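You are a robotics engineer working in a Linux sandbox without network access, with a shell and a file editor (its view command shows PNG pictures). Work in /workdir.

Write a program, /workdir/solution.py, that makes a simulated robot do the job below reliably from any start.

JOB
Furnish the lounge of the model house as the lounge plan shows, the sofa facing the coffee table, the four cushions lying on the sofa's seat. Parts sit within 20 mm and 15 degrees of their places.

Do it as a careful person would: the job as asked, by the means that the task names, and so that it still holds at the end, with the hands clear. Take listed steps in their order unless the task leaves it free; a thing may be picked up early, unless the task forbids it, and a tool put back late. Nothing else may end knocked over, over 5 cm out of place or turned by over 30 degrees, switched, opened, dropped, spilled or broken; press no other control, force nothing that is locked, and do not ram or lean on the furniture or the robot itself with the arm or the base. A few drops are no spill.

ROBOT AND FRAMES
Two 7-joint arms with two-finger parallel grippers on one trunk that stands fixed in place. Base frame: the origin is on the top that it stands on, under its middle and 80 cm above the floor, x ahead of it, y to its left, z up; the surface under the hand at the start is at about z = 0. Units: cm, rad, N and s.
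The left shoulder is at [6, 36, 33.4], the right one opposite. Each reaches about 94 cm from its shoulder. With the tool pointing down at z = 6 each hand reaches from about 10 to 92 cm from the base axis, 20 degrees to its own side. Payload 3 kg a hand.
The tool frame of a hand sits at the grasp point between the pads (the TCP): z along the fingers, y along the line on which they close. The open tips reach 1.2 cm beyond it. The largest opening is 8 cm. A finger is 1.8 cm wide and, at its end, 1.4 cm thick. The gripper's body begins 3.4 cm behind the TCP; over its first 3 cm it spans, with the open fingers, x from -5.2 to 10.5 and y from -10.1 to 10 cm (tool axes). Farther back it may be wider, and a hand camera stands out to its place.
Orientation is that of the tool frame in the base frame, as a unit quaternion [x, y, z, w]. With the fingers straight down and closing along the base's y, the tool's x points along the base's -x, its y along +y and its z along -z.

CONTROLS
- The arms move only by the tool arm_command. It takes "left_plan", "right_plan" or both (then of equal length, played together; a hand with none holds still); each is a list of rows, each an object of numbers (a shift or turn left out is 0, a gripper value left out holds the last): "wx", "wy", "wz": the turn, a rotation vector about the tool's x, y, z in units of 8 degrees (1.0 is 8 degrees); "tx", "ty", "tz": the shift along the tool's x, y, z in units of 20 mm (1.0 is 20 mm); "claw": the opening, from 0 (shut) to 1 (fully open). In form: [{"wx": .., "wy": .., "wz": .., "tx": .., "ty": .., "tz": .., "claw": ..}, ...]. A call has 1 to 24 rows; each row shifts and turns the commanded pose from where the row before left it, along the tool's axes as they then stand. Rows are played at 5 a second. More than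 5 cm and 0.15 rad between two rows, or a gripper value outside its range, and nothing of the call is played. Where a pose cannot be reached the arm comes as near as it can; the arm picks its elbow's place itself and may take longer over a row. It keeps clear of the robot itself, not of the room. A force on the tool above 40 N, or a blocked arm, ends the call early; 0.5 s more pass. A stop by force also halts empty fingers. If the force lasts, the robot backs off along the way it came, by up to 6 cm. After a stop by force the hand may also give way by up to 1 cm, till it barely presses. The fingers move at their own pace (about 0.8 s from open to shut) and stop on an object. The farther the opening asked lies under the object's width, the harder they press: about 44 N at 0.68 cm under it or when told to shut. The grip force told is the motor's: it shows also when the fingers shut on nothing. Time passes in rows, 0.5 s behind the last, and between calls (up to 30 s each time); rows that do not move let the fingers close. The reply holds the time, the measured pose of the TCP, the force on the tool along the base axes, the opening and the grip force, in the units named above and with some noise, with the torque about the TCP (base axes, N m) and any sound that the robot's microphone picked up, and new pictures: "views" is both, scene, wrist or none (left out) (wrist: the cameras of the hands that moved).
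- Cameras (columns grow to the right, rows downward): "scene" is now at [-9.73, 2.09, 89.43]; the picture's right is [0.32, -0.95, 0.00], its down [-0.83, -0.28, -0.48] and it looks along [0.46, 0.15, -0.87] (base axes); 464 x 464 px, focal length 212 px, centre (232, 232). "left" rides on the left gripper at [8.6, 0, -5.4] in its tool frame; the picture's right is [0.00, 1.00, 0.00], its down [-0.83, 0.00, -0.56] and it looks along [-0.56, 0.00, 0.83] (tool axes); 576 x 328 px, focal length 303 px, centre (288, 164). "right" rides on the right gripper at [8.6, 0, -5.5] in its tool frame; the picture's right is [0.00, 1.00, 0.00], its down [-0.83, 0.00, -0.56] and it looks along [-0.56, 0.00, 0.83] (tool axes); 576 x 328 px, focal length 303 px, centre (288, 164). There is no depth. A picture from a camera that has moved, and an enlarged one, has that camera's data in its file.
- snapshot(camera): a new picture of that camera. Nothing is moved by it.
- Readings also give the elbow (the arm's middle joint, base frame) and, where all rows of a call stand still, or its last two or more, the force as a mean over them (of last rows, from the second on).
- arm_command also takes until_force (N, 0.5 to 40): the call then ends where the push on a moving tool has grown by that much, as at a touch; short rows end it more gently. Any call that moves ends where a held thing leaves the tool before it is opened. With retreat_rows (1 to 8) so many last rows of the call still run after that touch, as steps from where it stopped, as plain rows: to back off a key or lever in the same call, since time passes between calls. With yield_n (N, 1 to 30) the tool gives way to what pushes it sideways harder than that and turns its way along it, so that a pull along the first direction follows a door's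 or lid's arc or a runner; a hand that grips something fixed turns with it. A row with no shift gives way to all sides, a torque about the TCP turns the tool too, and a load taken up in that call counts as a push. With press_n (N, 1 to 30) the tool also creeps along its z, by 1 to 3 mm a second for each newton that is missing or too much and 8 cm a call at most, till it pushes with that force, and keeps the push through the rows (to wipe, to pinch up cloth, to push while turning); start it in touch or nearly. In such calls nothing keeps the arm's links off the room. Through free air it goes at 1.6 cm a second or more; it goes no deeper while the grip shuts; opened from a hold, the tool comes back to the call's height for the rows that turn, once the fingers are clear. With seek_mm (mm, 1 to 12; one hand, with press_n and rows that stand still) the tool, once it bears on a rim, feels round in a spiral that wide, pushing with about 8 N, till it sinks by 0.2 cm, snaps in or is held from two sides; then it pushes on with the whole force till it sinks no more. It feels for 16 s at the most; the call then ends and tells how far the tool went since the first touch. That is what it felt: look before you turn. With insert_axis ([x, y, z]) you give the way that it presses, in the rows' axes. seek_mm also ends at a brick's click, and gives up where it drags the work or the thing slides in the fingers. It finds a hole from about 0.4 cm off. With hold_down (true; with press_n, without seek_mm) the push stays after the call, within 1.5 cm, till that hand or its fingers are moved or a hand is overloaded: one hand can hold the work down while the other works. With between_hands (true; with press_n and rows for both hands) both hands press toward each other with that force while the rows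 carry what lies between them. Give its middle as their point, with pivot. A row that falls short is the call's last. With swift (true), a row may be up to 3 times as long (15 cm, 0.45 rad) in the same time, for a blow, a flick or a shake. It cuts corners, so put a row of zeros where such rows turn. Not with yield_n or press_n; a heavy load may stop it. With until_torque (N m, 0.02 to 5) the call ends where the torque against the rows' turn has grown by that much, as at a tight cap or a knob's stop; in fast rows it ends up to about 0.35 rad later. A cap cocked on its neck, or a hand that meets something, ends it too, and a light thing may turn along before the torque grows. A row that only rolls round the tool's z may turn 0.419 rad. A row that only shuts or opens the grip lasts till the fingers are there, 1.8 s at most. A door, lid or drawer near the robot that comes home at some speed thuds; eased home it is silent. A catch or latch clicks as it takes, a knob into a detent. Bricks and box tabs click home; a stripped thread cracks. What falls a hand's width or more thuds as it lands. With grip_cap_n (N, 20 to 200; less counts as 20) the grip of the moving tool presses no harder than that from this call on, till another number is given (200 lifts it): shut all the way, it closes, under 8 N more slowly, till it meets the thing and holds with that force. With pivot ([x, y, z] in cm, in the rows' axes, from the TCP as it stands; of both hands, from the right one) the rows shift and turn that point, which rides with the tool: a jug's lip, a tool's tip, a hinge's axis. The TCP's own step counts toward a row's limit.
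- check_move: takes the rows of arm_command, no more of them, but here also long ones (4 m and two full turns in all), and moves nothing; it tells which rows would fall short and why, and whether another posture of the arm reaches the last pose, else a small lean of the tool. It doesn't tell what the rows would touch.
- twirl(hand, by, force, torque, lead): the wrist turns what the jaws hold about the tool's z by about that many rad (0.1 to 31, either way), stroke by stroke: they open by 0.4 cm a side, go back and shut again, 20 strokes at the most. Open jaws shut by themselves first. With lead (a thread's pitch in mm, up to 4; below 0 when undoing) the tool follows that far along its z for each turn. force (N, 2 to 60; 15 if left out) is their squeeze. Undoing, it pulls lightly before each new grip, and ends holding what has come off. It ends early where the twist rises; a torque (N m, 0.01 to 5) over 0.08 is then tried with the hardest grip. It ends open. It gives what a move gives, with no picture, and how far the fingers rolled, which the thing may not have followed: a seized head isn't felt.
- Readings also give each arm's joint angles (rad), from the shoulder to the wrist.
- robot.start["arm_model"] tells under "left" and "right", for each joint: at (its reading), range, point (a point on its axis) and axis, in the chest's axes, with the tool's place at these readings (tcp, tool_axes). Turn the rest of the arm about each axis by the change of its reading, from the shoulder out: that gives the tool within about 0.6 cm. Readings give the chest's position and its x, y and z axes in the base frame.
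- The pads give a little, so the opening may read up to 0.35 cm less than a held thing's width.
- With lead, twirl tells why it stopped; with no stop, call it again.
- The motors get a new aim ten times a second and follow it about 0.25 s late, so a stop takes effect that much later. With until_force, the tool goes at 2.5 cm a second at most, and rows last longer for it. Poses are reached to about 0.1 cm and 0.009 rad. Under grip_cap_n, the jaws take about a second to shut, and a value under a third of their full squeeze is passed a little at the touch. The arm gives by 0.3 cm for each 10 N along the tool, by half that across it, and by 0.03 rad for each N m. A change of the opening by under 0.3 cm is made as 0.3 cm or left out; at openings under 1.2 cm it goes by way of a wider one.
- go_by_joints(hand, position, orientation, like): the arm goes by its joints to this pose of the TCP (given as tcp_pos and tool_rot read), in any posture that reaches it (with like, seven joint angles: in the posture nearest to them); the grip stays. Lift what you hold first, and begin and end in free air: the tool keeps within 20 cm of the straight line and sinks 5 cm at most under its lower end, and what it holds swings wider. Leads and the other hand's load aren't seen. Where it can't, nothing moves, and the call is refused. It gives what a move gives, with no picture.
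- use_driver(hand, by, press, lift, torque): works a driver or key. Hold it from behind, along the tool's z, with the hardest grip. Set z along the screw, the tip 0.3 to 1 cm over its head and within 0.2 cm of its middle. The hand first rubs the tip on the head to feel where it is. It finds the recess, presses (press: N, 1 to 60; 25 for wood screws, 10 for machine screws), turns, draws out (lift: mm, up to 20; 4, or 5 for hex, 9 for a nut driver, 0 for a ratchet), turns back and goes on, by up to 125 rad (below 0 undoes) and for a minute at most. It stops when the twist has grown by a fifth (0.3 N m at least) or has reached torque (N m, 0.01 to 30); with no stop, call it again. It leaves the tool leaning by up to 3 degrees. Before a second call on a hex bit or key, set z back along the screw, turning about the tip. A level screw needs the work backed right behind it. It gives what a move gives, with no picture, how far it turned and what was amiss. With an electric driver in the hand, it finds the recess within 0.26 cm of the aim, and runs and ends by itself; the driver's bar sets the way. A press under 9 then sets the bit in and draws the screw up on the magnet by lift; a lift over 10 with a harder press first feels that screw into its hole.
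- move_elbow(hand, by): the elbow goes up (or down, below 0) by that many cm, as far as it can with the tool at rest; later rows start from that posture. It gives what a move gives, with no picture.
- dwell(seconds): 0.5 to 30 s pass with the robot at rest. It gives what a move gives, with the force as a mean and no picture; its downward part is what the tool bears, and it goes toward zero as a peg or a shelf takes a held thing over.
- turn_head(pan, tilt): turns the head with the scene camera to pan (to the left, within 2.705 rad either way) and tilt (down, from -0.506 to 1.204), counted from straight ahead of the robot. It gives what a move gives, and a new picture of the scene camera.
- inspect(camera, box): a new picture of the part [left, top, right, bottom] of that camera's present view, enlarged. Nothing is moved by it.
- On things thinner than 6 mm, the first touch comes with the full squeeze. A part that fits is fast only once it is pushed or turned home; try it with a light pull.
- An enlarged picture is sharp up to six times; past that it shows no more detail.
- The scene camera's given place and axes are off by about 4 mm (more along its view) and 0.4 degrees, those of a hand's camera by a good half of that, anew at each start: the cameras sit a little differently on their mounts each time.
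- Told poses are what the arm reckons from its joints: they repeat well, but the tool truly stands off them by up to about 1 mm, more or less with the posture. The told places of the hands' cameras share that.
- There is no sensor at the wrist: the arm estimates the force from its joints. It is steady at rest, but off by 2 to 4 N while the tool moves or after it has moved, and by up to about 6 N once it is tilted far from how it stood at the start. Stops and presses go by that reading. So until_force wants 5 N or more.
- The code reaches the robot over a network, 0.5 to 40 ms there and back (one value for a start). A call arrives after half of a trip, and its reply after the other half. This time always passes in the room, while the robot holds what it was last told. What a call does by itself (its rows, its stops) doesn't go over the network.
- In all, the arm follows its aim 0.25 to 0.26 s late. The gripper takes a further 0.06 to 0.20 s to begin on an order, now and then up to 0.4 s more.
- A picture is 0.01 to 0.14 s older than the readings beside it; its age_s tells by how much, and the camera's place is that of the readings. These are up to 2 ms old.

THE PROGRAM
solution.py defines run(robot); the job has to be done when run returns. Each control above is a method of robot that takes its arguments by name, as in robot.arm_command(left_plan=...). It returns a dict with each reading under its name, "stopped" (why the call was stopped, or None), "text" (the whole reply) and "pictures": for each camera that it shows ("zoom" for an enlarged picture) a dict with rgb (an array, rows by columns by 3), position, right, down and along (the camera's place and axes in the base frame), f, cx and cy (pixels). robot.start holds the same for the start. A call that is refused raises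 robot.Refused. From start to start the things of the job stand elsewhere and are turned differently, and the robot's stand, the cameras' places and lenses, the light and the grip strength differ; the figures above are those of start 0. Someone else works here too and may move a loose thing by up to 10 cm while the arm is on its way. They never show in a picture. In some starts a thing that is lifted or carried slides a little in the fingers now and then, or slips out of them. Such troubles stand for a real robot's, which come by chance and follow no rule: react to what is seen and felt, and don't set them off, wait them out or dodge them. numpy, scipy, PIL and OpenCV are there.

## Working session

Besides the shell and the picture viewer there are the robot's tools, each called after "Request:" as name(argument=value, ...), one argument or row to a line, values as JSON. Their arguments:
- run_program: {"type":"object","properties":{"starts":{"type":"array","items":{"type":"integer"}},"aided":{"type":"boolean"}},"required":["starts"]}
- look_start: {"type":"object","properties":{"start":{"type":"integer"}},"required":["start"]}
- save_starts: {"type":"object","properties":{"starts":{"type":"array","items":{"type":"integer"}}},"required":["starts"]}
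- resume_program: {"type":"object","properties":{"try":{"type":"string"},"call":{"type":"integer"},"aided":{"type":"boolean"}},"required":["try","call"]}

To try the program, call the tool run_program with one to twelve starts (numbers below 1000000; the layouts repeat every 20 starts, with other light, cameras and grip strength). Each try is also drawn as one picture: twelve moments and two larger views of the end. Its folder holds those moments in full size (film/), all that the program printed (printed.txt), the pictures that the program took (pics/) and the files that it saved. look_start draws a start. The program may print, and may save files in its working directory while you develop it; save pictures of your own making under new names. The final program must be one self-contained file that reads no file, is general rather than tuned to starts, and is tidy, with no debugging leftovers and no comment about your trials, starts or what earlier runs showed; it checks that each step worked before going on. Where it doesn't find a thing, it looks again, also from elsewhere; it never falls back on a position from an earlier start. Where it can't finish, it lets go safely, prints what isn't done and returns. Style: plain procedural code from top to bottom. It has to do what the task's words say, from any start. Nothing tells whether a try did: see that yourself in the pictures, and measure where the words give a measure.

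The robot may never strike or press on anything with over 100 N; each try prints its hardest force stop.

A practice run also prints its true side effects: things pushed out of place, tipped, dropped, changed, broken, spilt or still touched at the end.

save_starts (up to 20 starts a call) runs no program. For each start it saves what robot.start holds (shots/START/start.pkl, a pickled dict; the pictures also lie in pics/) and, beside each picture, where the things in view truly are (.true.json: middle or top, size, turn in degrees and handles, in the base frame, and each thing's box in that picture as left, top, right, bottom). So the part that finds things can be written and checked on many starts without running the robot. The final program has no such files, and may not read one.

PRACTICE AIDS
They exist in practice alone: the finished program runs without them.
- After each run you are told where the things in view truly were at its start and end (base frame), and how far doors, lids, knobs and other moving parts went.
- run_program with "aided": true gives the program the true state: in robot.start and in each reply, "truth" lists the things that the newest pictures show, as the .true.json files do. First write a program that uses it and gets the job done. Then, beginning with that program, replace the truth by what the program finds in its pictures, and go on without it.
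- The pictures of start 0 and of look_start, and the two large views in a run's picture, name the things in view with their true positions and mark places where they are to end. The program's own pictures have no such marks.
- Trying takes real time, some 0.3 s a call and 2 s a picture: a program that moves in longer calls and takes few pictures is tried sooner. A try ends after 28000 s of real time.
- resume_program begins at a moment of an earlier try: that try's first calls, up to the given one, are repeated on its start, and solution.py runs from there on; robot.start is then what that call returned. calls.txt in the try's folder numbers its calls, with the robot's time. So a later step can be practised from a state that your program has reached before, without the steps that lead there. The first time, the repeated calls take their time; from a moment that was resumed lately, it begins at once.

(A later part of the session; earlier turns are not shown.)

```bash
cd /workdir && cat src/c_see.py src/d_map.py
```

```text
# ---------------------------------------------------------------- matching models to pictures

def blur(image, sigma):
    return cv2.GaussianBlur(image, (0, 0), sigma)


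def project(view, points):
    image = points @ view.matrix[:, :3].T + view.matrix[:, 3]
    return image[..., :2] / np.maximum(image[..., 2:], 0.5)


def white_balance(picture):
    """The gains that take a camera's colour cast out: the bluest surfaces in a wide view of the workshop are grey."""
    pixels = blur(picture["rgb"].astype(np.float32), 2).reshape(-1, 3)
    pixels = pixels[(pixels.max(1) < 230) & (pixels.min(1) > 40)]
    shares = pixels / pixels.mean(1, keepdims=True)
    cool = shares[:, 2] - shares[:, 0]
    return np.clip(1 / np.median(shares[cool > np.percentile(cool, 80)], 0), 0.8, 1.25)


def make_view(picture, camera, hidden):
    """A picture with its projection and its colour classes; hidden lists bodies to mask."""
    axes = np.array([picture["right"], picture["down"], picture["along"]], float)
    eye = np.array(picture["position"], float) + camera.shift @ axes
    lens = np.array([[picture["f"], 0, picture["cx"] - 0.5], [0, picture["f"], picture["cy"] - 0.5], [0, 0, 1]])
    view = SimpleNamespace(eye=eye, axes=axes, f=picture["f"], matrix=lens @ np.column_stack([axes, -axes @ eye]),
                           log=np.log(blur(np.float32(picture["rgb"] * camera.gains), 0.7) + 20), layers={})
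    view.free = np.ones(view.log.shape[:2], np.float32)
    for body in hidden:
        cv2.fillConvexPoly(view.free, cv2.convexHull(np.int32(project(view, body))), 0)
    red, green, blue = cv2.split(blur(view.log, 0.6))
    view.tint, greenness = blue - red, green - (red + blue) / 2
    light = np.exp(np.maximum(red, blue)) - 20
    relative = light / np.percentile(light, 75)
    view.colours = {
        "grey": ramp(view.tint, -0.2, -0.08) * ramp(abs(greenness), 0.11, 0.06) * ramp(light, 245, 225),
        "wood": ramp(view.tint, -0.3, -0.6) * ramp(greenness, -0.1, -0.03) * ramp(red - green, 0.12, 0.22),
        "leaf": ramp(green - red + 0.35 * (green - blue), 0.05, 0.17) * ramp(view.tint, -0.1, -0.25),
        "dark": ramp(relative, 0.55, 0.3),
        "pale": ramp(relative, 0.55, 0.75) * ramp(view.tint, -0.33, -0.2),
        "white": ramp(blue - blur(blue, 5), 0, 0.3) * ramp(view.tint - blur(view.tint, 12), -0.05, 0.15)}
    return view


def layer(view, colour, sigma):
    """One colour class, or for None the edges' direction as a doubled angle, blurred by about sigma pixels."""
    sigma = 0.7 * 2 ** round(np.log2(max(1, sigma / 0.7)))
    if (colour, sigma) not in view.layers:
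        if colour:
            found = blur(view.colours[colour], sigma) * view.free
        else:
            channels = cv2.transform(view.log, np.array([[0.58, 0.58, 0.58], [-1.5, 0, 1.5], [-2, 4, -2]]))
            dx, dy = [cv2.Sobel(channels, -1, order, 1 - order, scale=1 / 8) for order in (1, 0)]
            xx, yy, xy = [np.einsum("ijk,ijk->ij", a, b) for a, b in ((dx, dx), (dy, dy), (dx, dy))]
            gain = view.free / (0.7 * blur(xx + yy, sigma) + 0.5 * blur(xx + yy, 3 * sigma) + 4e-4 / sigma)
            found = cv2.merge([blur(xx - yy, sigma) * gain, blur(2 * xy, sigma) * gain])
        view.layers[colour, sigma] = found
    return view.layers[colour, sigma]


def match(model, poses, views, tolerance):
    """How well the views show all of a model's features at each pose, up to about 1; tolerance is the blur in cm."""
    if len(poses) > 6000:
        return np.concatenate([match(model, some, views, tolerance) for some in np.array_split(poses, 4)])
    score = np.zeros(len(poses))
    matrices = [(view.matrix @ poses).astype(np.float32).reshape(-1, 4) for view in views]
    for colour, weight, samples in model:
        total, seen, shade = 0.0, 0.0, colour and colour.removeprefix("not ")
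        points = np.float32(np.vstack([samples[:, :3].T, np.ones(len(samples))]))
        for view, matrix in zip(views, matrices):
            u, v, depth = (matrix @ points).reshape(len(poses), 3, -1).transpose(1, 0, 2)
            depth = np.maximum(depth, 0.5)
            u, v = u / depth, v / depth
            found = cv2.remap(layer(view, shade, tolerance * view.f / np.median(depth[:, 0])), u, v, cv2.INTER_LINEAR)
            if not colour:
                tangents = matrix[:, :3] @ np.float32(samples[:, 3:].T)
                du, dv, dw = tangents.reshape(len(poses), 3, -1).transpose(1, 0, 2)
                du, dv = du - u * dw, dv - v * dw
                found = ((dv * dv - du * du) * found[..., 0] - 2 * du * dv * found[..., 1]) / (du * du + dv * dv + 1e-6)
            total, seen = total + found.sum(1), seen + cv2.remap(view.free, u, v, cv2.INTER_NEAREST).sum(1)
        unseen = np.maximum(0, 0.4 * len(views) * len(samples) - seen)
        support = ((total if shade == colour else seen - total) + 0.3 * unseen) / (seen + unseen)
        score += weight * np.log(0.15 + np.maximum(support, 0.1 * support))
    return np.exp(score / sum(weight for _, weight, _ in model)) - 0.15


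def refine(model, poses, views, tolerance, spread, pivot=(0, 0, 0)):
    """The best (pose, score) of a narrowing random search round the poses; spread is (xy, z, yaw, lean)."""
    spread, pivot = np.repeat(spread, (2, 1, 1, 2)), np.array(pivot, float)
    for stage in range(10):
        scale = 0.7 ** stage
        best = poses[np.argsort(-match(model, poses, views, tolerance * scale))[:max(3, 24 >> stage)]]
        noise = state.random.normal(size=(400, 6)) * spread * scale * (state.random.random((400, 6)) < 0.7)
        noise[:len(best)] = 0
        poses = best[np.arange(400) % len(best)]
        middle = place(poses, [pivot])[:, 0]
        poses = pose(middle + noise[:, :3], *noise[:, 3:].T) @ pose(-middle) @ poses
    best = poses[np.argmax(match(model, poses, views, 0.03))]
    return best, match(model, best[None], views, 0.05)[0]


def model_of(kind, lying_at):
    return kind.rests[-1 if lean_of(lying_at) > 45 else 0][1]


def search(kind, views, spots, count, height_doubt):
    """The best fits (pose, score) of a kind of part that stands or lies at any of the spots, best first."""
    fits = []
    for index, (rest, model) in enumerate(kind.rests):
        colour, _, samples = model[0]
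        key = place(rest, samples[:, :3]).mean(0)
        keyed = spots[match([(colour, 1, key[None] * (0, 0, 1))], pose(spots), views, 0.3) > 0.25 * (colour != "wood")]
        if not len(keyed):
            continue
        rough, poses = [(shade, weight, points[::2]) for shade, weight, points in model], []
        size = max(abs(place(rest, corners(box))[:, :2] - key[:2]).max() for box in kind.solids)
        for turn in np.arange(0, 360 if index else 360 / kind.symmetry, min(24, np.degrees(0.35 / size))):
            seeds = np.tile(pose(yaw=turn) @ pose(-key * (1, 1, 0)) @ rest, (len(keyed), 1, 1))
            seeds[:, :3, 3] += keyed
            poses.append(seeds[np.argsort(-match(rough, seeds, views[:3], 0.18))[:200]])
        poses = np.vstack(poses)
        poses = poses[np.argsort(-match(model, poses, views, 0.15))]
        for _ in range(count + 3):
            if len(poses):
                alike = distance(poses, poses[0]) < 1.5
                spread = (0.15, height_doubt, 15 / size, 1.5 * (kind is LAMP))
                fits.append(refine(model, poses[alike][:60], views, 0.15, spread, samples[:, :3].mean(0)))
                poses = poses[~alike]
    return sorted(fits, key=lambda fit: -fit[1])


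def detail_of(view):
    """The fine changes of brightness and colour in a view."""
    channels = cv2.transform(view.log, np.array([[0.58, 0.58, 0.58], [-1.5, 0, 1.5], [-0.9, 1.8, -0.9]]))
    return channels - blur(channels, 2.0)


def stereo(views):
    """Points on the edges and patterns of the first view, from a sweep of level planes through all the views."""
    details = [detail_of(view) for view in views]
    size = details[0].shape[1::-1]

    def dot(a, b):
        return cv2.blur(cv2.transform(cv2.multiply(a, b), np.ones((1, 3))), (5, 5))

    def plane(view, z):
        return view.matrix @ [[1, 0, 0], [0, 1, 0], [0, 0, z], [0, 0, 1]]

    energy = dot(details[0], details[0])
    rows, columns = np.nonzero((energy > 6e-4) & ((details[0] ** 2).sum(2) > 0.5 * energy)
                               & (cv2.erode(views[0].free, np.ones((11, 11))) > 0))
    step = 90 / views[0].f
    levels = np.arange(-0.6, 11, step)
    score = np.zeros((len(levels), len(rows)), np.float32)
    for view, detail in zip(views[1:], details[1:]):
        detail = detail * cv2.erode(view.free, np.ones((7, 7)))[..., None]
        for index, z in enumerate(levels):
            other = cv2.warpPerspective(detail, plane(views[0], z) @ np.linalg.inv(plane(view, z)), size)
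            score[index] += (2 * dot(details[0], other) / (energy + dot(other, other) + 2e-4))[rows, columns]
    score /= len(views) - 1
    best = np.clip(score.argmax(0), 1, len(levels) - 2)
    below, peak, above = [score[best + offset, np.arange(len(rows))] for offset in (-1, 0, 1)]
    rival = np.where(abs(np.arange(len(levels))[:, None] - best) > 6, score, -1).max(0)
    sure = (peak > 0.7) & (peak > rival + 0.15)
    z = levels[best] + step * np.clip((above - below) / np.maximum(4 * peak - 2 * (above + below), 1e-3), -1, 1)
    rays = np.column_stack([columns, rows, np.ones(len(rows))]) @ np.linalg.inv(views[0].matrix[:, :3]).T
    points = (views[0].eye + rays * ((z - views[0].eye[2]) / rays[:, 2])[:, None])[sure]
    return points[cKDTree(points).query(points, 8)[0][:, -1] < 110 / views[0].f]


# ---------------------------------------------------------------- the height map

CELL, MAP_ORIGIN, MAP_SHAPE = 0.2, np.array([-10, -90]), (550, 1050)


def cells(points):
    index = np.int32((points[..., :2] - MAP_ORIGIN) / CELL)
    return np.clip(index[..., 0], 0, MAP_SHAPE[0] - 1), np.clip(index[..., 1], 0, MAP_SHAPE[1] - 1)


def stamp(heights, body, solids):
    for box in solids:
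        points = place(body, corners(box))
        outline = cv2.convexHull(np.int32(((points[:, :2] - MAP_ORIGIN) / CELL - 0.5) * 16)[:, ::-1].copy())
        np.maximum(heights, cv2.fillConvexPoly(np.zeros_like(heights), outline, points[:, 2].max(), 8, 4), out=heights)


def height_map(without=None, clutter=True):
    """How high things stand: the house, the parts but one, and what else was seen on the bench."""
    heights = state.fixed.copy()
    for part in state.parts.values():
        if part.pose is not None and part is not without:
            stamp(heights, part.pose, part.kind.solids)
    if clutter:
        np.maximum.at(heights, cells(state.clutter), state.clutter[:, 2])
    return heights


def widened(heights, margin):
    reach = np.arange(-int(margin / CELL + 0.01), int(margin / CELL + 0.01) + 1) * CELL
    return cv2.dilate(heights, np.uint8(np.hypot(reach[:, None], reach) <= margin + 0.03))


def shortfall(heights, poses, points):
    """How far a body would have to rise from each pose to be clear of the map."""
    points = place(poses, points)
    return (heights[cells(points)] - points[..., 2]).max(-1)


def inside(points, body, solids, margin):
    local = place(np.linalg.inv(body), points)
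    return np.any([((local > np.array(box[::2]) - margin) & (local < np.array(box[1::2]) + margin)).all(1)
                   for box in solids], 0)


def in_view(view, points, border=20):
    u, v = np.int32(project(view, points)).T
    rows, columns = view.free.shape
    framed = (u > border) & (u < columns - border) & (v > border) & (v < rows - border)
    return framed & (view.free[np.clip(v, 0, rows - 1), np.clip(u, 0, columns - 1)] > 0)


def map_clutter(views):
    """Replaces what the views cover of the bench by what they show."""
    points = stereo(views)
    points = points[(points[:, 2] > 0.25) & ~inside(points, state.house, [(-20, 20, -36, 36, 0, 45)], 0.5)]
    covered = np.all([in_view(view, state.clutter) for view in views], 0)
    state.clutter = np.vstack([state.clutter[~covered], points])
    for part in state.parts.values():
        if part.pose is not None:
            note(part, part.pose)


def note(part, found):
    """Records where a part is, and takes it out of the clutter."""
    part.pose, part.last_seen = found, place(found, [part.kind.key])[0]
    state.clutter = state.clutter[~inside(state.clutter, found, part.kind.solids, 0.45)]
```

```bash
cd /workdir && cat src/e_move.py src/f_look.py
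```

```text
# ---------------------------------------------------------------- moving the arms

def tool(hand):
    result = pose(state.readings[hand + "_tcp_pos"])
    result[:3, :3] = Rotation.from_quat(state.readings[hand + "_tool_rot"]).as_matrix()
    return result


def opening(hand):
    return state.readings[hand + "_gripper_width"]


def twist(hand, poses):
    """The tool's yaw counted from the middle of the last joint's range, and the yaw at that middle."""
    offset = poses[..., :3, 3] - SHOULDER * (1, SIDE[hand], 1)
    middle = np.degrees(np.arctan2(offset[..., 1], offset[..., 0])) - 45 * SIDE[hand]
    return wrap(yaw_of(poses) - middle), middle


def room_to_robot(poses):
    """How far a hand stays from the head's mast, the arms' feet and the shoulder of a parked arm."""
    x, y, z = np.moveaxis(place(poses, HAND_POINTS), -1, 0)
    foot = np.hypot(x - 6.5, abs(y) - 35.4) - np.interp(z, (12, 18), (9.6, 6.2))
    shoulder = np.sqrt((x - 9) ** 2 + (abs(y) - 28) ** 2 + (z - SHOULDER[2]) ** 2) - 5.9
    return np.minimum(np.minimum(foot, shoulder), x).min(-1)


def strain(hand, poses):
    """A cost that grows toward the limits of an arm's reach and room, and is 100 or more beyond them.

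    The wrist's casing stands out on the arm's inner side, and comes forward as the arm swings its elbow in.
    A wrist with no bend left in it may spin round into its stops."""
    axis, shoulder = poses[..., :3, 2], SHOULDER * (1, SIDE[hand], 1)
    flange = poses[..., :3, 3] - 20.7 * axis
    back = shoulder - flange - ((shoulder - flange) * axis).sum(-1, keepdims=True) * axis
    back /= np.linalg.norm(back, axis=-1, keepdims=True)
    inner = SIDE[hand] * np.cross(back, axis)
    wrist = np.array([flange + along * back + across * inner for along, across in ((8.8, 0), (8.8, 10), (-3.2, 12.9))])
    cramped = sum(weight * (limit[cells(wrist)] > wrist[..., 2]).any(0)
                  for weight, limit in zip((100, 4, 2, 1), state.wrist_limits))
    reach = np.linalg.norm(wrist[0] - shoulder, axis=-1)
    forearm = np.arccos(np.clip((reach ** 2 + FOREARM ** 2 - UPPER_ARM ** 2) / (2 * reach * FOREARM), -1, 1))
    bend = np.degrees(np.arccos(((wrist[0] - shoulder) * axis).sum(-1) / reach) - forearm) - 12
    turned, room = abs(twist(hand, poses)[0]), room_to_robot(poses)
    beyond = (reach < 24) | (reach > 69.5) | (turned > 148) | (lean_of(poses) < 128) | (room < -1)
    return (2 * ramp(reach, 31, 24) + 2 * ramp(reach, 63, 69.5) + 3 * ramp(bend, 2, -10) + ramp(turned, 110, 148)
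            + 4 * ramp(room, 2, -1) + cramped + 100 * beyond)


def rows_along(start, poses, step, turn):
    """The rows that lead through the poses, none longer than step or turn, each with the pose that it ends at."""
    rows = []
    for target in poses:
        count = int(np.ceil(max(distance(start, target) / step, angle_between(start, target) / turn, 1e-6)))
        spin = Rotation.from_matrix(start[:3, :3].T @ target[:3, :3]).as_rotvec() / count
        shift = start[:3, :3].T @ (target - start)[:3, 3] / count
        for index in range(count):
            values = [*Rotation.from_rotvec(-spin * index).apply(shift) / 2, *np.degrees(spin) / 8]
            end = pose(shift * (index + 1))
            end[:3, :3] = Rotation.from_rotvec(spin * (index + 1)).as_matrix()
            rows.append((dict(zip(("tx", "ty", "tz", "wx", "wy", "wz"), map(float, values))), start @ end))
        start = target
    return rows


def follow(hand, poses, step=4.0, **options):
    """Moves the tool through the poses; True if it arrived without a stop."""
    rows = rows_along(tool(hand), poses, step, 1.9 * step + 0.4)
    for first in range(0, len(rows), 24):
        plan, ends = zip(*rows[first:first + 24])
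        state.readings = state.robot.arm_command(**{hand + "_plan": list(plan)}, **options)
        if state.readings["stopped"] or distance(tool(hand), ends[-1]) > 1 or angle_between(tool(hand), ends[-1]) > 4:
            return False
    return True


def rise(hand, height, step=4.0):
    return follow(hand, [raised(tool(hand), height)], step)


def move_over(hand, target, step=4.0):
    """Takes the tool to straight above a pose, at the height that it has."""
    return follow(hand, [raised(target, tool(hand)[2, 3] - target[2, 3])], step)


def set_jaws(hand, width, force=20):
    if abs(width - opening(hand)) > 0.1:
        state.readings = state.robot.arm_command(**{hand + "_plan": [{"claw": min(1.0, width / 8)}]}, grip_cap_n=force)


def thinned(path, count):
    return list(path[np.linspace(0, len(path) - 1, min(count, len(path))).round().astype(int)])


def reachable(hand, poses):
    """Asks the robot whether the tool can go through the poses from where it is."""
    plan = [row for row, _ in rows_along(tool(hand), poses, 150, 120)]
    return "short" not in state.robot.check_move(**{hand + "_plan": plan[:24]})["text"]


def route(hand, start, end, part=None, hold=None):
    """Poses from above start to above end that clear everything, round or over it, as low as may be."""
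    body = fill(HAND + finger_solids(8 if part is None else part.kind.width), 2.6)
    if part is not None:
        body = np.vstack([body, place(np.linalg.inv(hold), fill(part.kind.solids, 2.0))])
    heights = widened(height_map(without=part), 1.8 if part is None else 1.2)
    yaws = [sum(twist(hand, each)) for each in (start, end)]
    first, last = [Rotation.from_matrix((pose(yaw=-yaw) @ each)[:3, :3]) for yaw, each in zip(yaws, (start, end))]
    count = int(np.clip(max(distance(start, end) / 1.6, abs(yaws[1] - yaws[0]) / 5), 4, 60))
    share = np.linspace(0, 1, count)[:, None]
    bends = grid(*[np.array([0, -0.35, 0.35, -0.8, 0.8]) * max(distance(start, end), 15)] * 2, [0])
    best_cost, best = np.inf, None
    for turned in (share, np.clip(1.6 * share, 0, 1), np.clip(1.6 * share - 0.6, 0, 1)):
        path = pose(yaw=yaws[0] + turned[:, 0] * (yaws[1] - yaws[0]))
        path[:, :3, :3] @= (first * Rotation.from_rotvec(turned * (first.inv() * last).as_rotvec())).as_matrix()
        for bend in bends:
            path[:, :3, 3] = (1 - share) * start[:3, 3] + share * end[:3, 3] + 2 * share * (1 - share) * bend
            cost = 0.1 * distance(path[1:], path[:-1]).sum()
            if cost < best_cost:
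                z = maximum_filter1d(path[:, 2, 3] + np.maximum(shortfall(heights, path, body) + 1.5, 0), 3)
                lift = np.minimum(np.maximum.accumulate(z), np.maximum.accumulate(z[::-1])[::-1]) - path[:, 2, 3]
                strains = strain(hand, raised(path, lift))
                cost += lift.mean() + 0.3 * lift.max() + strains.max() + 2 * strains.mean()
                if cost < best_cost:
                    best_cost, best = cost, raised(path, lift)
    return np.array([*best[:-1:2], best[-1], raised(end, max(0, shortfall(heights, end, body) + 1.5))])


def glide(hand, target):
    """Takes an empty hand to a pose, or to the free air above it, if the robot says that it can."""
    path = route(hand, tool(hand), target)
    return reachable(hand, thinned(path, 16)) and follow(hand, path)


def make_way(hand):
    """Parks the other hand, and this one too if its elbow has swung far to one side."""
    for each in SIDE:
        shoulder = SHOULDER * (1, SIDE[each], 1)
        sideways = np.cross((0, 0, 1), tool(each)[:3, 3] - shoulder)
        swung = abs((state.readings[each + "_elbow"] - shoulder) @ sideways) > 12 * np.linalg.norm(sideways)
        if swung or (each != hand and distance(tool(each), parking(each)) > 3):
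            park(each)


def parking(hand, height=60):
    """A pose out of the way, by default so high that the wrist can swing round without meeting the chimney."""
    return pose((32, 62 * SIDE[hand], height), 30 * SIDE[hand]) @ DOWN


def park(hand):
    """Takes a hand out of the way and sets its elbow upright; one that is hemmed in first goes up before the robot."""
    target = parking(hand)
    if not glide(hand, target):
        glide(hand, pose((38, 0, 47), yaw_of(tool(hand))) @ DOWN)
        rise(hand, max(0, 47 - tool(hand)[2, 3]))
    try:
        state.readings = state.robot.go_by_joints(hand=hand, position=target[:3, 3].tolist(), like=PARKED_JOINTS,
                                                  orientation=Rotation.from_matrix(target[:3, :3]).as_quat().tolist())
    except state.robot.Refused:
        print(f"The {hand} arm can't be set upright from here, and stays as it is.")


def lower(hand, target):
    """Feels down to a pose, slowly at the last; returns how far above it the tool stopped."""
    if tool(hand)[2, 3] < target[2, 3] + 1.3 or follow(hand, [raised(target, 1.0)], 0.24, until_force=7):
        follow(hand, [target], 0.09, until_force=6)
    return tool(hand)[2, 3] - target[2, 3]


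# ---------------------------------------------------------------- looking

def look(hand, target=None, zoom=1):
    """A view from a hand's camera, enlarged round a target point."""
    camera = state.cameras[hand]
    if zoom == 1:
        picture = state.robot.snapshot(camera=hand)["pictures"][hand]
    else:
        x, y, z = place(np.linalg.inv(tool(hand) @ camera.mount), [target])[0]
        half = camera.size / 2 / zoom
        middle = np.clip(camera.centre + camera.f * np.array([x, y]) / z, half, camera.size - half)
        box = [int(value) for value in (*(middle - half), *(middle + half))]
        picture = state.robot.inspect(camera=hand, box=box)["pictures"]["zoom"]
    fingers = [place(tool(hand), corners(np.add(box, (-0.1, 0.1) * 3))) for box in finger_solids(opening(hand))]
    return make_view(picture, camera, fingers)


def calibrate(hand):
    """Finds how the camera sits on its mount from where it shows the open fingers, and at first its colour cast."""
    picture = state.robot.snapshot(camera=hand)["pictures"][hand]
    told = pose(picture["position"])
    told[:3, :3] = np.transpose([picture["right"], picture["down"], picture["along"]])
    camera = state.cameras[hand] = SimpleNamespace(
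        mount=np.linalg.inv(tool(hand)) @ told, f=picture["f"], centre=np.array([picture["cx"], picture["cy"]]),
        size=np.array(picture["rgb"].shape[1::-1]), shift=np.zeros(3),
        gains=state.cameras[hand].gains if hand in state.cameras else white_balance(picture))
    shifts = pose(grid(*[np.arange(-1.2, 1.21, 0.15)] * 3))
    found, score = refine(finger_model(), shifts @ tool(hand), [make_view(picture, camera, [])], 0.1, (0.1, 0.1, 0, 0))
    camera.sure = score > 0.6
    if camera.sure:
        camera.shift = (tool(hand) - found)[:3, 3] @ told[:3, :3]


def viewpoints(target, yaw, slant):
    """Ways to look down on a target, best first: a hand and four tool poses, one in the middle and three round it."""
    heights, body = widened(height_map(), 2), fill(HAND + finger_solids(8), 3)
    ring = pose(np.vstack([np.zeros(3), circle(6, 0, 3)[:, :3]]))
    options = []
    for hand in SIDE:
        mount = state.cameras[hand].mount
        for turn, pitch in grid(range(-180, 180, 30), (34, 24, 14, 4)):
            facing = pose(yaw=yaw + turn, pitch=pitch) @ DOWN
            along = (facing @ mount)[:3, 2]
            poses = ring @ pose(target + along * 33 / along[2] - (facing @ mount)[:3, 3]) @ facing
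            sight = np.linspace(target, (poses @ mount)[:, :3, 3], 30)[2:]
            cost = strain(hand, poses).max() + 100 * (shortfall(heights, poses, body).max() > -3)
            cost += (state.fixed[cells(sight)] + 1 > sight[..., 2]).any(0).sum()
            cost += abs(turn) / 40 + abs(pitch + slant - 29) / 10 + distance(tool(hand), poses[0]) / 50
            options.append((cost, hand, poses))
    return [option[1:] for option in sorted(options, key=lambda option: option[0]) if option[0] < 100]


def scan(target, zoom=1, yaw=0, slant=0):
    """Views of a target from four places, which also bring the clutter up to date."""
    for hand, poses in viewpoints(np.array(target, float), yaw, slant)[:12]:
        make_way(hand)
        if glide(hand, poses[0]) and reachable(hand, poses):
            set_jaws(hand, 8)
            if not state.cameras[hand].sure:
                calibrate(hand)
            views = [look(hand, target, zoom)]
            views += [look(hand, target, zoom) for each in poses[1:] if follow(hand, [each])]
            if len(views) == len(poses):
                map_clutter(views)
                return views
    return []


def find_house():
    """Looks down from high over the bench for the house's floor and front pillar."""
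    model = house_model()
    for hand, x, y in (("left", 34, 25), ("left", 40, 50), ("right", 40, -5)):
        follow(hand, [pose((x, y, 47), pitch=24) @ DOWN])
        calibrate(hand)
        views = [look(hand)]
        spots = grid(np.arange(28, 66, 0.8), np.arange(y - 25, y + 55, 0.8), [0], np.arange(-15, 16, 1.5))
        poses = pose(spots[:, :3], spots[:, 3])
        poses = poses[np.argsort(-match(model[:3], poses, views, 0.5))[:6000]]
        found, score = refine(model, poses, views, 0.5, (0.5, 0, 1, 0))
        if score > 0.6:
            return found
        follow(hand, [parking(hand)])
    return None


def fix_house(found):
    state.house, state.fixed = found, np.zeros(MAP_SHAPE, np.float32)
    stamp(state.fixed, found, HOUSE_SOLIDS)
    state.wrist_limits = [widened(state.fixed, margin) + 5 for margin in (3.5, 5.5, 7, 8.5)]


def resting_spots(part, views, middle, radius, perched):
    """Points in view, near a middle, on the bench, the floor or another part; or perched on whatever stands there."""
    spots = grid(*[np.arange(-radius, radius, 0.3)] * 2, [0]) + (*middle[:2], 0)
    heights = height_map(without=part, clutter=False)
    if perched:
        heights = widened(np.maximum(heights, height_map(without=part) - part.kind.key[2]), 1.2)
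    spots[:, 2] = heights[cells(spots)]
    return spots[(sum(in_view(view, spots, 8) for view in views) >= 3) & (spots[:, 2] < 6.5)]


def sightings(part, views, middle, radius, perched=False):
    """Good fits for a part, best first, leaving out the cushions that are known to be others.

    A wide search takes weaker fits, which a close look then has to confirm. A fit as fallen over counts for less."""
    kind, wide = part.kind, radius > 5
    spots = resting_spots(part, views, middle, radius, perched) if views else []
    taken = [other.pose for other in state.parts.values()
             if other.kind is kind and other is not part and other.pose is not None]
    found = []
    for fit, score in search(kind, views, spots, 5 if kind is CUSHION else 1, 0.3 * perched) if len(spots) else []:
        if lean_of(fit) > 45:
            score -= 1 if wide and kind is CUSHION else 0.12 if kind is CUSHION else 0.05
        if score > kind.least - 0.06 * wide + 0.08 * perched and all(distance(fit, other) > 1.4 for other in taken):
            key = place(fit, [kind.key])[0]
            found.append((fit, score - 0.1 * sum(np.linalg.norm(key - spot) < 2 for spot in part.mistaken)))
    return sorted(found, key=lambda each: -each[1])


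def blueness(fit, views):
    points = place(fit, fill([(-0.5, 0.5, -0.5, 0.5, 0.6, 0.6)], 0.25))
    return np.median(np.concatenate([view.tint[tuple(np.int32(project(view, points[in_view(view, points, 1)])).T[::-1])]
                                     for view in views]))


def survey(yaw):
    """Looks over the bench beside the house and over the lounge for all the parts whose place isn't known."""
    missing = [part for part in state.parts.values() if part.pose is None]
    askers = {id(part.kind): part for part in missing}
    found, overviews = {key: [] for key in askers}, []
    for target in place(state.house, [(12, -53, 0), (1, -49, 0), (-10, -49, 0), (-21, -49, 0), (-8, -10, FLOOR)]):
        views = scan(target, yaw=yaw)
        for key, part in askers.items():
            found[key] += [(score, fit, part.kind is CUSHION and blueness(fit, views))
                           for fit, score in sightings(part, views, target, 28)]
        overviews += views[:1]
        for view in views:
            view.layers.clear()
    if len(missing) == len(PLAN) and overviews:
        fix_house(refine(house_model(), state.house[None], overviews, 0.3, (0.2, 0, 0.3, 0))[0])
    for key, fits in found.items():
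        wanted, chosen = [part for part in missing if id(part.kind) == key], []
        for score, fit, tint in sorted(fits, key=lambda each: -each[0]):
            if len(chosen) < len(wanted) and all(distance(fit, other) > 1.4 for other, _ in chosen):
                chosen.append((fit, tint))
        for fit, tint in sorted(chosen, key=lambda each: -abs(each[1] - BLUE_TINT)):
            wanted.sort(key=lambda part: ("blue" in part.name) != (tint > BLUE_TINT))
            note(wanted.pop(0), fit)


def look_near(part, middle, radius, yaw):
    """Looks for a part near a point, enlarged if that is a small area; True if it is there."""
    part.pose = None
    zoom = 1 if radius > 5 else float(np.clip(9 / part.kind.radius, 1, 2))
    views = scan(middle, zoom, yaw, 20 * (part.kind is LAMP))
    fits = sightings(part, views, middle, radius) or sightings(part, views, middle, min(radius, 8), perched=True)
    if fits:
        note(part, fits[0][0])
    return bool(fits)


def locate(part):
    """Brings a part's pose up to date from close by; looks wider and from other sides if it isn't where it was."""
    origin = part.last_seen
    if origin is not None and look_near(part, origin, 4.5, 0):
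        return True
    for nearby, yaw in ((True, 0), (True, 90), (False, 0), (False, -90)):
        if not nearby:
            survey(yaw)
        elif origin is not None:
            look_near(part, origin, 16, yaw)
        if part.pose is not None:
            if look_near(part, part.last_seen, 4.5, yaw + 30):
                return True
            part.mistaken.append(part.last_seen)
    part.last_seen = origin
    return False


def glance(hand, part, expected):
    """One close picture of a part that should be at a pose; its pose as seen, or None.

    One picture doesn't tell how a small round part is turned, so that is left as expected. A part that has fallen over
    shows poorly from the side, so a faint match will do to say that it is still there."""
    kind = part.kind
    views = [look(hand, place(expected, [kind.key])[0], 1 if kind.radius > 2 or kind is LAMP else 2)]
    seeds = pose(grid(*[np.arange(-0.6, 0.61, 0.15)] * 2, [0])) @ expected
    spin = 6 / kind.radius if kind.radius > 1.2 else 0
    found, score = refine(model_of(kind, expected), seeds, views, 0.12, (0.1, 0, spin, 0), kind.key)
    if score > kind.least - 0.03:
        return found
    return expected if lean_of(expected) > 45 and score > 0.3 else None
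```

```bash
cd /workdir && cat src/g_work.py
```

```text
# ---------------------------------------------------------------- planning one move

def aim(part):
    """The pose to set a part down at: by its spot on the plan, following its base as far as the plan allows."""
    spot, wanted = state.house @ pose(part.spot), state.house @ pose(part.spot + (0, part.nudge, 0))
    if part.base is not None:
        base = state.parts[part.base]
        turn = wrap(yaw_of(base.pose) - yaw_of(state.house), 360 / base.kind.symmetry)
        offset = part.spot + (0, part.nudge, 0) - (*base.spot[:2], 0)
        wanted = pose((*base.pose[:2, 3], 0), yaw_of(state.house) + turn) @ pose(offset)
    return pose((spot - wanted)[:3, 3] * (1 - 1.3 / max(1.3, distance(wanted, spot)))) @ wanted


def in_place(part, slack=0.0):
    """Whether a part stands well within the job's limits; a slack of up to 1 comes nearer to them."""
    if part.pose is None or not supported(part):
        return False
    turn = wrap(yaw_of(part.pose) - yaw_of(state.house), 360 / part.kind.symmetry)
    return (distance(part.pose, state.house @ pose(part.spot)) < 1.55 + 0.25 * slack
            and distance(part.pose, aim(part)) < 0.7 + 0.5 * slack and lean_of(part.pose) < 10
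            and abs(turn) < min(9 + 4 * slack, 40 * (1 + slack) / part.kind.radius))


def supported(part):
    """Whether what a part is to stand on or against is in its place."""
    return part.base is None or in_place(state.parts[part.base], 1)


def grasps(part, source, askew):
    """Tool poses that can take a part lying at a pose, and their costs: square to the part, or askew from any side."""
    kind, fallen = part.kind, lean_of(source) > 45
    foot = max(place(source, corners(kind.solids[0]))[:, 2].min(), fallen * state.fixed[cells(source[:3, 3])])
    if askew:
        source = pose((*place(source, fill(kind.solids, 9)).mean(0)[:2], foot))
    turns = ROUND if askew or fallen else kind.turns
    turn, pitch, offset = grid(turns, range(-kind.pitch, kind.pitch + 1, 12), [0] if askew else kind.offsets).T
    poses = source @ pose((0, 0, kind.grip), turn) @ pose(np.outer(offset, (1, 0, 0)), pitch=pitch) @ DOWN
    tips = place(poses, corners((-0.9, 0.9, -2, 2, 1.2, 1.2)))[..., 2].min(1)
    poses = raised(poses, np.maximum(0, foot + 0.03 - tips))
    cost = (180 - lean_of(poses)) / 15 + abs(offset) / kind.radius * 3 + 5 * abs(poses[:, 2, 1])
    for failed in part.failed:
        alike = distance(poses, failed) < 0.8
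        cost += alike * (4 * (angle_between(poses, failed) < 20) + 2 * (abs(poses[:, :3, 1] @ failed[:3, 1]) > 0.9))
    usable = (abs(poses[:, 2, 1]) < 0.2) & (lean_of(poses) > 125)
    return poses[usable], cost[usable]


def crowding(maps, poses, points):
    """A cost that grows as a body comes near the things on the map, and is 100 or more where it runs into them."""
    points = place(poses, points)
    index = cells(points)
    overlaps = np.array([np.maximum(heights[index] - points[..., 2], 0).max(-1) for heights in maps])
    return (10, 3, 1.2, 0.5) @ np.minimum(overlaps[:4], 1.5) + 0.12 * overlaps[4] + 100 * (overlaps[0] > 1.2)


def plan_moves(part, source, targets, extra=0.0, askew=False):
    """The ways to take a part from a pose to any of the targets, each with its cost."""
    picks, costs = grasps(part, source, askew)
    span = part.kind.span if askew else part.kind.width
    without, whole = [[widened(heights, margin) for margin in (0, 0.2, 0.5, 0.9, 1.4)]
                      for heights in (height_map(part), height_map())]
    taking, releasing = [fill(finger_solids(span + gap), 0.4) for gap in (PICK_GAP, RELEASE_GAP)]
    costs = costs + crowding(without, picks, taking) + 2 * crowding(whole, picks, HAND_UNDERSIDE)
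    kept = np.argsort(costs)[:120]
    picks, costs = picks[kept], costs[kept]
    drops = targets[:, None] @ np.linalg.inv(source) @ picks
    costs = costs + [crowding(without, each, releasing) + 2 * crowding(without, each, HAND_UNDERSIDE) for each in drops]
    occupied = (shortfall(without[0], targets, fill(part.kind.solids[:1], 0.5)) > 0.5) & (lean_of(targets) < 45)
    costs += (extra + 100 * occupied)[:, None]
    moves = []
    for hand in SIDE:
        total = costs + (180 - lean_of(drops)) / 15 + abs(twist(hand, picks)[0] - twist(hand, drops)[0]) / 250
        total += sum(np.maximum(strain(hand, poses), strain(hand, raised(poses, 6))) for poses in (picks, drops))
        total += 0.5 * (distance(tool(hand), parking(hand)) < 3)
        for index, best in enumerate(total.argmin(0)):
            moves.append(SimpleNamespace(cost=total[best, index], hand=hand, span=span,
                                         grasp=picks[index], release=drops[best, index]))
    return moves


def handover_poses(part):
    """Upright poses at a few free, level spots that both arms reach, from where a part can be taken anew."""
    spots = place(state.house, grid(np.arange(-28, 8, 1.0), np.arange(-62, -4, 1.0), [0]))
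    spots[:, 2] = state.fixed[cells(spots)]
    heights = height_map(part)
    on_floor, on_bench, in_the_open = [cv2.distanceTransform(np.uint8(free), cv2.DIST_L2, 5)[cells(spots)] * CELL
                                       for free in (abs(heights - FLOOR) < 0.1, heights < 0.1, heights < 6.5)]
    room = np.maximum(on_floor, on_bench) - part.kind.radius
    cost = sum(strain(hand, pose(spots + (0, 0, 8)) @ DOWN) for hand in SIDE) + 3 * ramp(room, 6, 0)
    cost += 1000 * (room < 0.5) + 2 * ramp(in_the_open, 13, 7) + np.linalg.norm(spots - part.last_seen, axis=1) / 40
    chosen = []
    for _ in range(3):
        chosen.append(spots[np.argmin(cost)])
        cost += 2 * (np.linalg.norm(spots - chosen[-1], axis=1) < 6)
    return np.vstack([pose(spot, np.arange(0, 360 / part.kind.symmetry, 45)) for spot in chosen])


def choose_move(part, limit):
    """The cheapest move under a limit that the robot can make, or None.

    It goes straight to the part's place, a little farther off its neighbour if a finger needs that, or else to a spot
    where the other hand or another grasp can take the part. A part that has fallen over is first stood up at such
    a spot. A small part that is hemmed in may be taken there askew."""
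    shift, turn = grid(np.unique([0, 0.2 * np.sign(part.nudge)]), np.arange(0, 360, 360 / part.kind.symmetry)).T
    goals, extra, stops = aim(part) @ pose(np.outer(shift, (0, 1, 0)), turn), 25 * abs(shift), handover_poses(part)
    if lean_of(part.pose) > 45:
        goals, extra, stops = stops, 0.0, stops @ pose(part.kind.rests[-1][0][:3, 3] - part.pose[:3, 3]) @ part.pose
    onward = np.array([3 + min(move.cost for move in plan_moves(part, stop, goals, extra)) for stop in stops])
    moves = plan_moves(part, part.pose, goals, extra) + plan_moves(part, part.pose, stops, onward)
    if part.kind.span:
        moves += plan_moves(part, part.pose, stops, onward + 5, askew=True)
    for move in sorted(moves, key=lambda move: move.cost)[:30]:
        if move.cost < limit:
            make_way(move.hand)
            there = route(move.hand, tool(move.hand), hover(part, move.grasp))
            on = route(move.hand, move.grasp, move.release, part, np.linalg.inv(part.pose) @ move.grasp)
            if reachable(move.hand, [*thinned(there, 10), move.grasp, *thinned(on, 11), move.release]):
                return move
    return None


# ---------------------------------------------------------------- making one move

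def hover(part, grasp):
    return raised(grasp, 5 + 0.7 * part.kind.radius)


def holding(hand, part):
    return part.kind.width - 0.65 < opening(hand) < part.span + 0.55


def pick(part, hand, grasp):
    """Takes hold of a part after a last look at it. Returns the tool's pose in the part's frame, or None."""
    hold = np.linalg.inv(part.pose) @ grasp
    if not glide(hand, hover(part, grasp)):
        part.failed.append(grasp)
        return None
    seen = glance(hand, part, part.pose)
    if seen is None:
        return None
    note(part, seen)
    grasp = seen @ hold
    set_jaws(hand, part.span + PICK_GAP)
    spare = 0.3 if part.kind is CUSHION else 0.8
    if move_over(hand, grasp) and lower(hand, grasp) < spare:
        hold = np.linalg.inv(seen) @ tool(hand)
        set_jaws(hand, 0, part.kind.force)
        if holding(hand, part):
            return hold
    part.failed.append(grasp)
    withdraw(hand, part)
    return None


def withdraw(hand, part):
    """Opens the fingers a little and rises straight out of the way."""
    if opening(hand) < part.span + PICK_GAP - 0.2:
        set_jaws(hand, max(opening(hand), part.span - 0.1) + RELEASE_GAP)
    end = hover(part, tool(hand))
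    rise(hand, 2.5, 0.7)
    follow(hand, [end], 2)
    sweep = fill(finger_solids(8) + finger_solids(5), 0.7)
    rise(hand, max(0, shortfall(widened(height_map(), 1), tool(hand), sweep) + 1))
    set_jaws(hand, 8)


def carry(part, hand, hold, target):
    """Carries a held part to above a target pose; True if it arrives in the fingers."""
    path = route(hand, tool(hand), target @ hold, part, hold)
    return rise(hand, 1.2, 0.5) and follow(hand, path, 2.0) and holding(hand, part)


def put_down(hand, part, hold):
    """Sets a part that can't be carried on down at the nearest free spot, or else where it is."""
    options = handover_poses(part)
    carry(part, hand, hold, options[np.argmin(angle_between(options @ hold, tool(hand)))])
    if holding(hand, part):
        lower(hand, raised(tool(hand), hold[2, 3] - tool(hand)[2, 3] - 0.3))


def make_move(part, move):
    """One try at moving a part. Afterwards its pose is known again, or None if it has to be looked for."""
    hand, part.span = move.hand, move.span
    target = move.release @ np.linalg.inv(move.grasp) @ part.pose
    hold = pick(part, hand, move.grasp)
    if hold is None:
        return
    release = raised(target @ hold, 0.12 if part.kind is CUSHION else -0.3)
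    arrived = carry(part, hand, hold, target) and move_over(hand, release, 1.0) and lower(hand, release) < 1.3
    if holding(hand, part) and not arrived:
        part.failed.append(move.grasp)
        put_down(hand, part, hold)
    resting = tool(hand) @ np.linalg.inv(hold)
    part.pose, part.last_seen = None, place(resting, [part.kind.key])[0]
    part.last_seen[2] = min(part.last_seen[2], 5)
    withdraw(hand, part)
    if distance(resting, target) < 1.5:
        seen = glance(hand, part, raised(resting, target[2, 3] - resting[2, 3]))
        if seen is not None:
            note(part, seen)


# ---------------------------------------------------------------- the job

def check_lounge():
    """Measures every part in the lounge anew."""
    views = scan(place(state.house, [(0, -10, 3)])[0], 1.4, 90)
    for part in state.parts.values():
        if part.pose is not None and distance(part.pose, state.house @ pose(part.spot)) < 5:
            fits = sightings(part, views, part.last_seen, 1.5)
            if fits:
                note(part, fits[0][0])
            if not in_place(part) or not fits:
                locate(part)


def furnish():
    """Moves the parts in the plan's order, then checks them all, and goes round again for what is amiss.

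    A part that is hemmed in on the bench waits for a later round, when its neighbours may be gone."""
    for limit, slack in ((10, 0), (20, 0.3), (90, 0.5), (90, 0.7), (90, 1)):
        for part in state.parts.values():
            for _ in range(4):
                if in_place(part, slack) or not supported(part) or not locate(part) or in_place(part, slack):
                    break
                move = choose_move(part, 90 if state.fixed[cells(part.last_seen)] else limit)
                if move is None:
                    break
                make_move(part, move)
        check_lounge()
        if all(in_place(part, slack) for part in state.parts.values()):
            return


def let_go():
    """Sets down whatever a hand still holds, opens it and lifts it clear."""
    for hand in SIDE:
        if opening(hand) < 7.5:
            if state.readings[hand + "_grasp_force"] > 5:
                lower(hand, raised(tool(hand), 1.3 - tool(hand)[2, 3]))
                set_jaws(hand, opening(hand) + RELEASE_GAP)
            rise(hand, 10, 1)


def get_ready():
    """Lifts both hands out of the way, opens them and checks their cameras."""
    for hand in SIDE:
        rise(hand, 47 - tool(hand)[2, 3])
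    for hand in SIDE:
        follow(hand, [parking(hand, 47)])
        set_jaws(hand, 8)
        calibrate(hand)


def run(robot):
    state.robot, state.readings, state.random = robot, robot.start, np.random.default_rng(0)
    state.cameras, state.clutter, state.parts = {}, np.zeros((0, 3)), {}
    for name, kind, spot, base, nudge in PLAN:
        state.parts[name] = SimpleNamespace(name=name, kind=kind, spot=np.array(spot), base=base, nudge=nudge,
                                            pose=None, last_seen=None, failed=[], mistaken=[])
    try:
        get_ready()
        house = find_house()
        if house is None:
            print("Not done: the model house wasn't found, so nothing was moved.")
            return
        fix_house(house)
        survey(0)
        furnish()
        for hand in SIDE:
            park(hand)
    except robot.Refused as refusal:
        print("The robot refused a command:", refusal)
        let_go()
    left = [part.name for part in state.parts.values() if not in_place(part, 1)]
    print("Not done: " + ", ".join(left) if left else "The lounge is furnished as the plan shows.")
```

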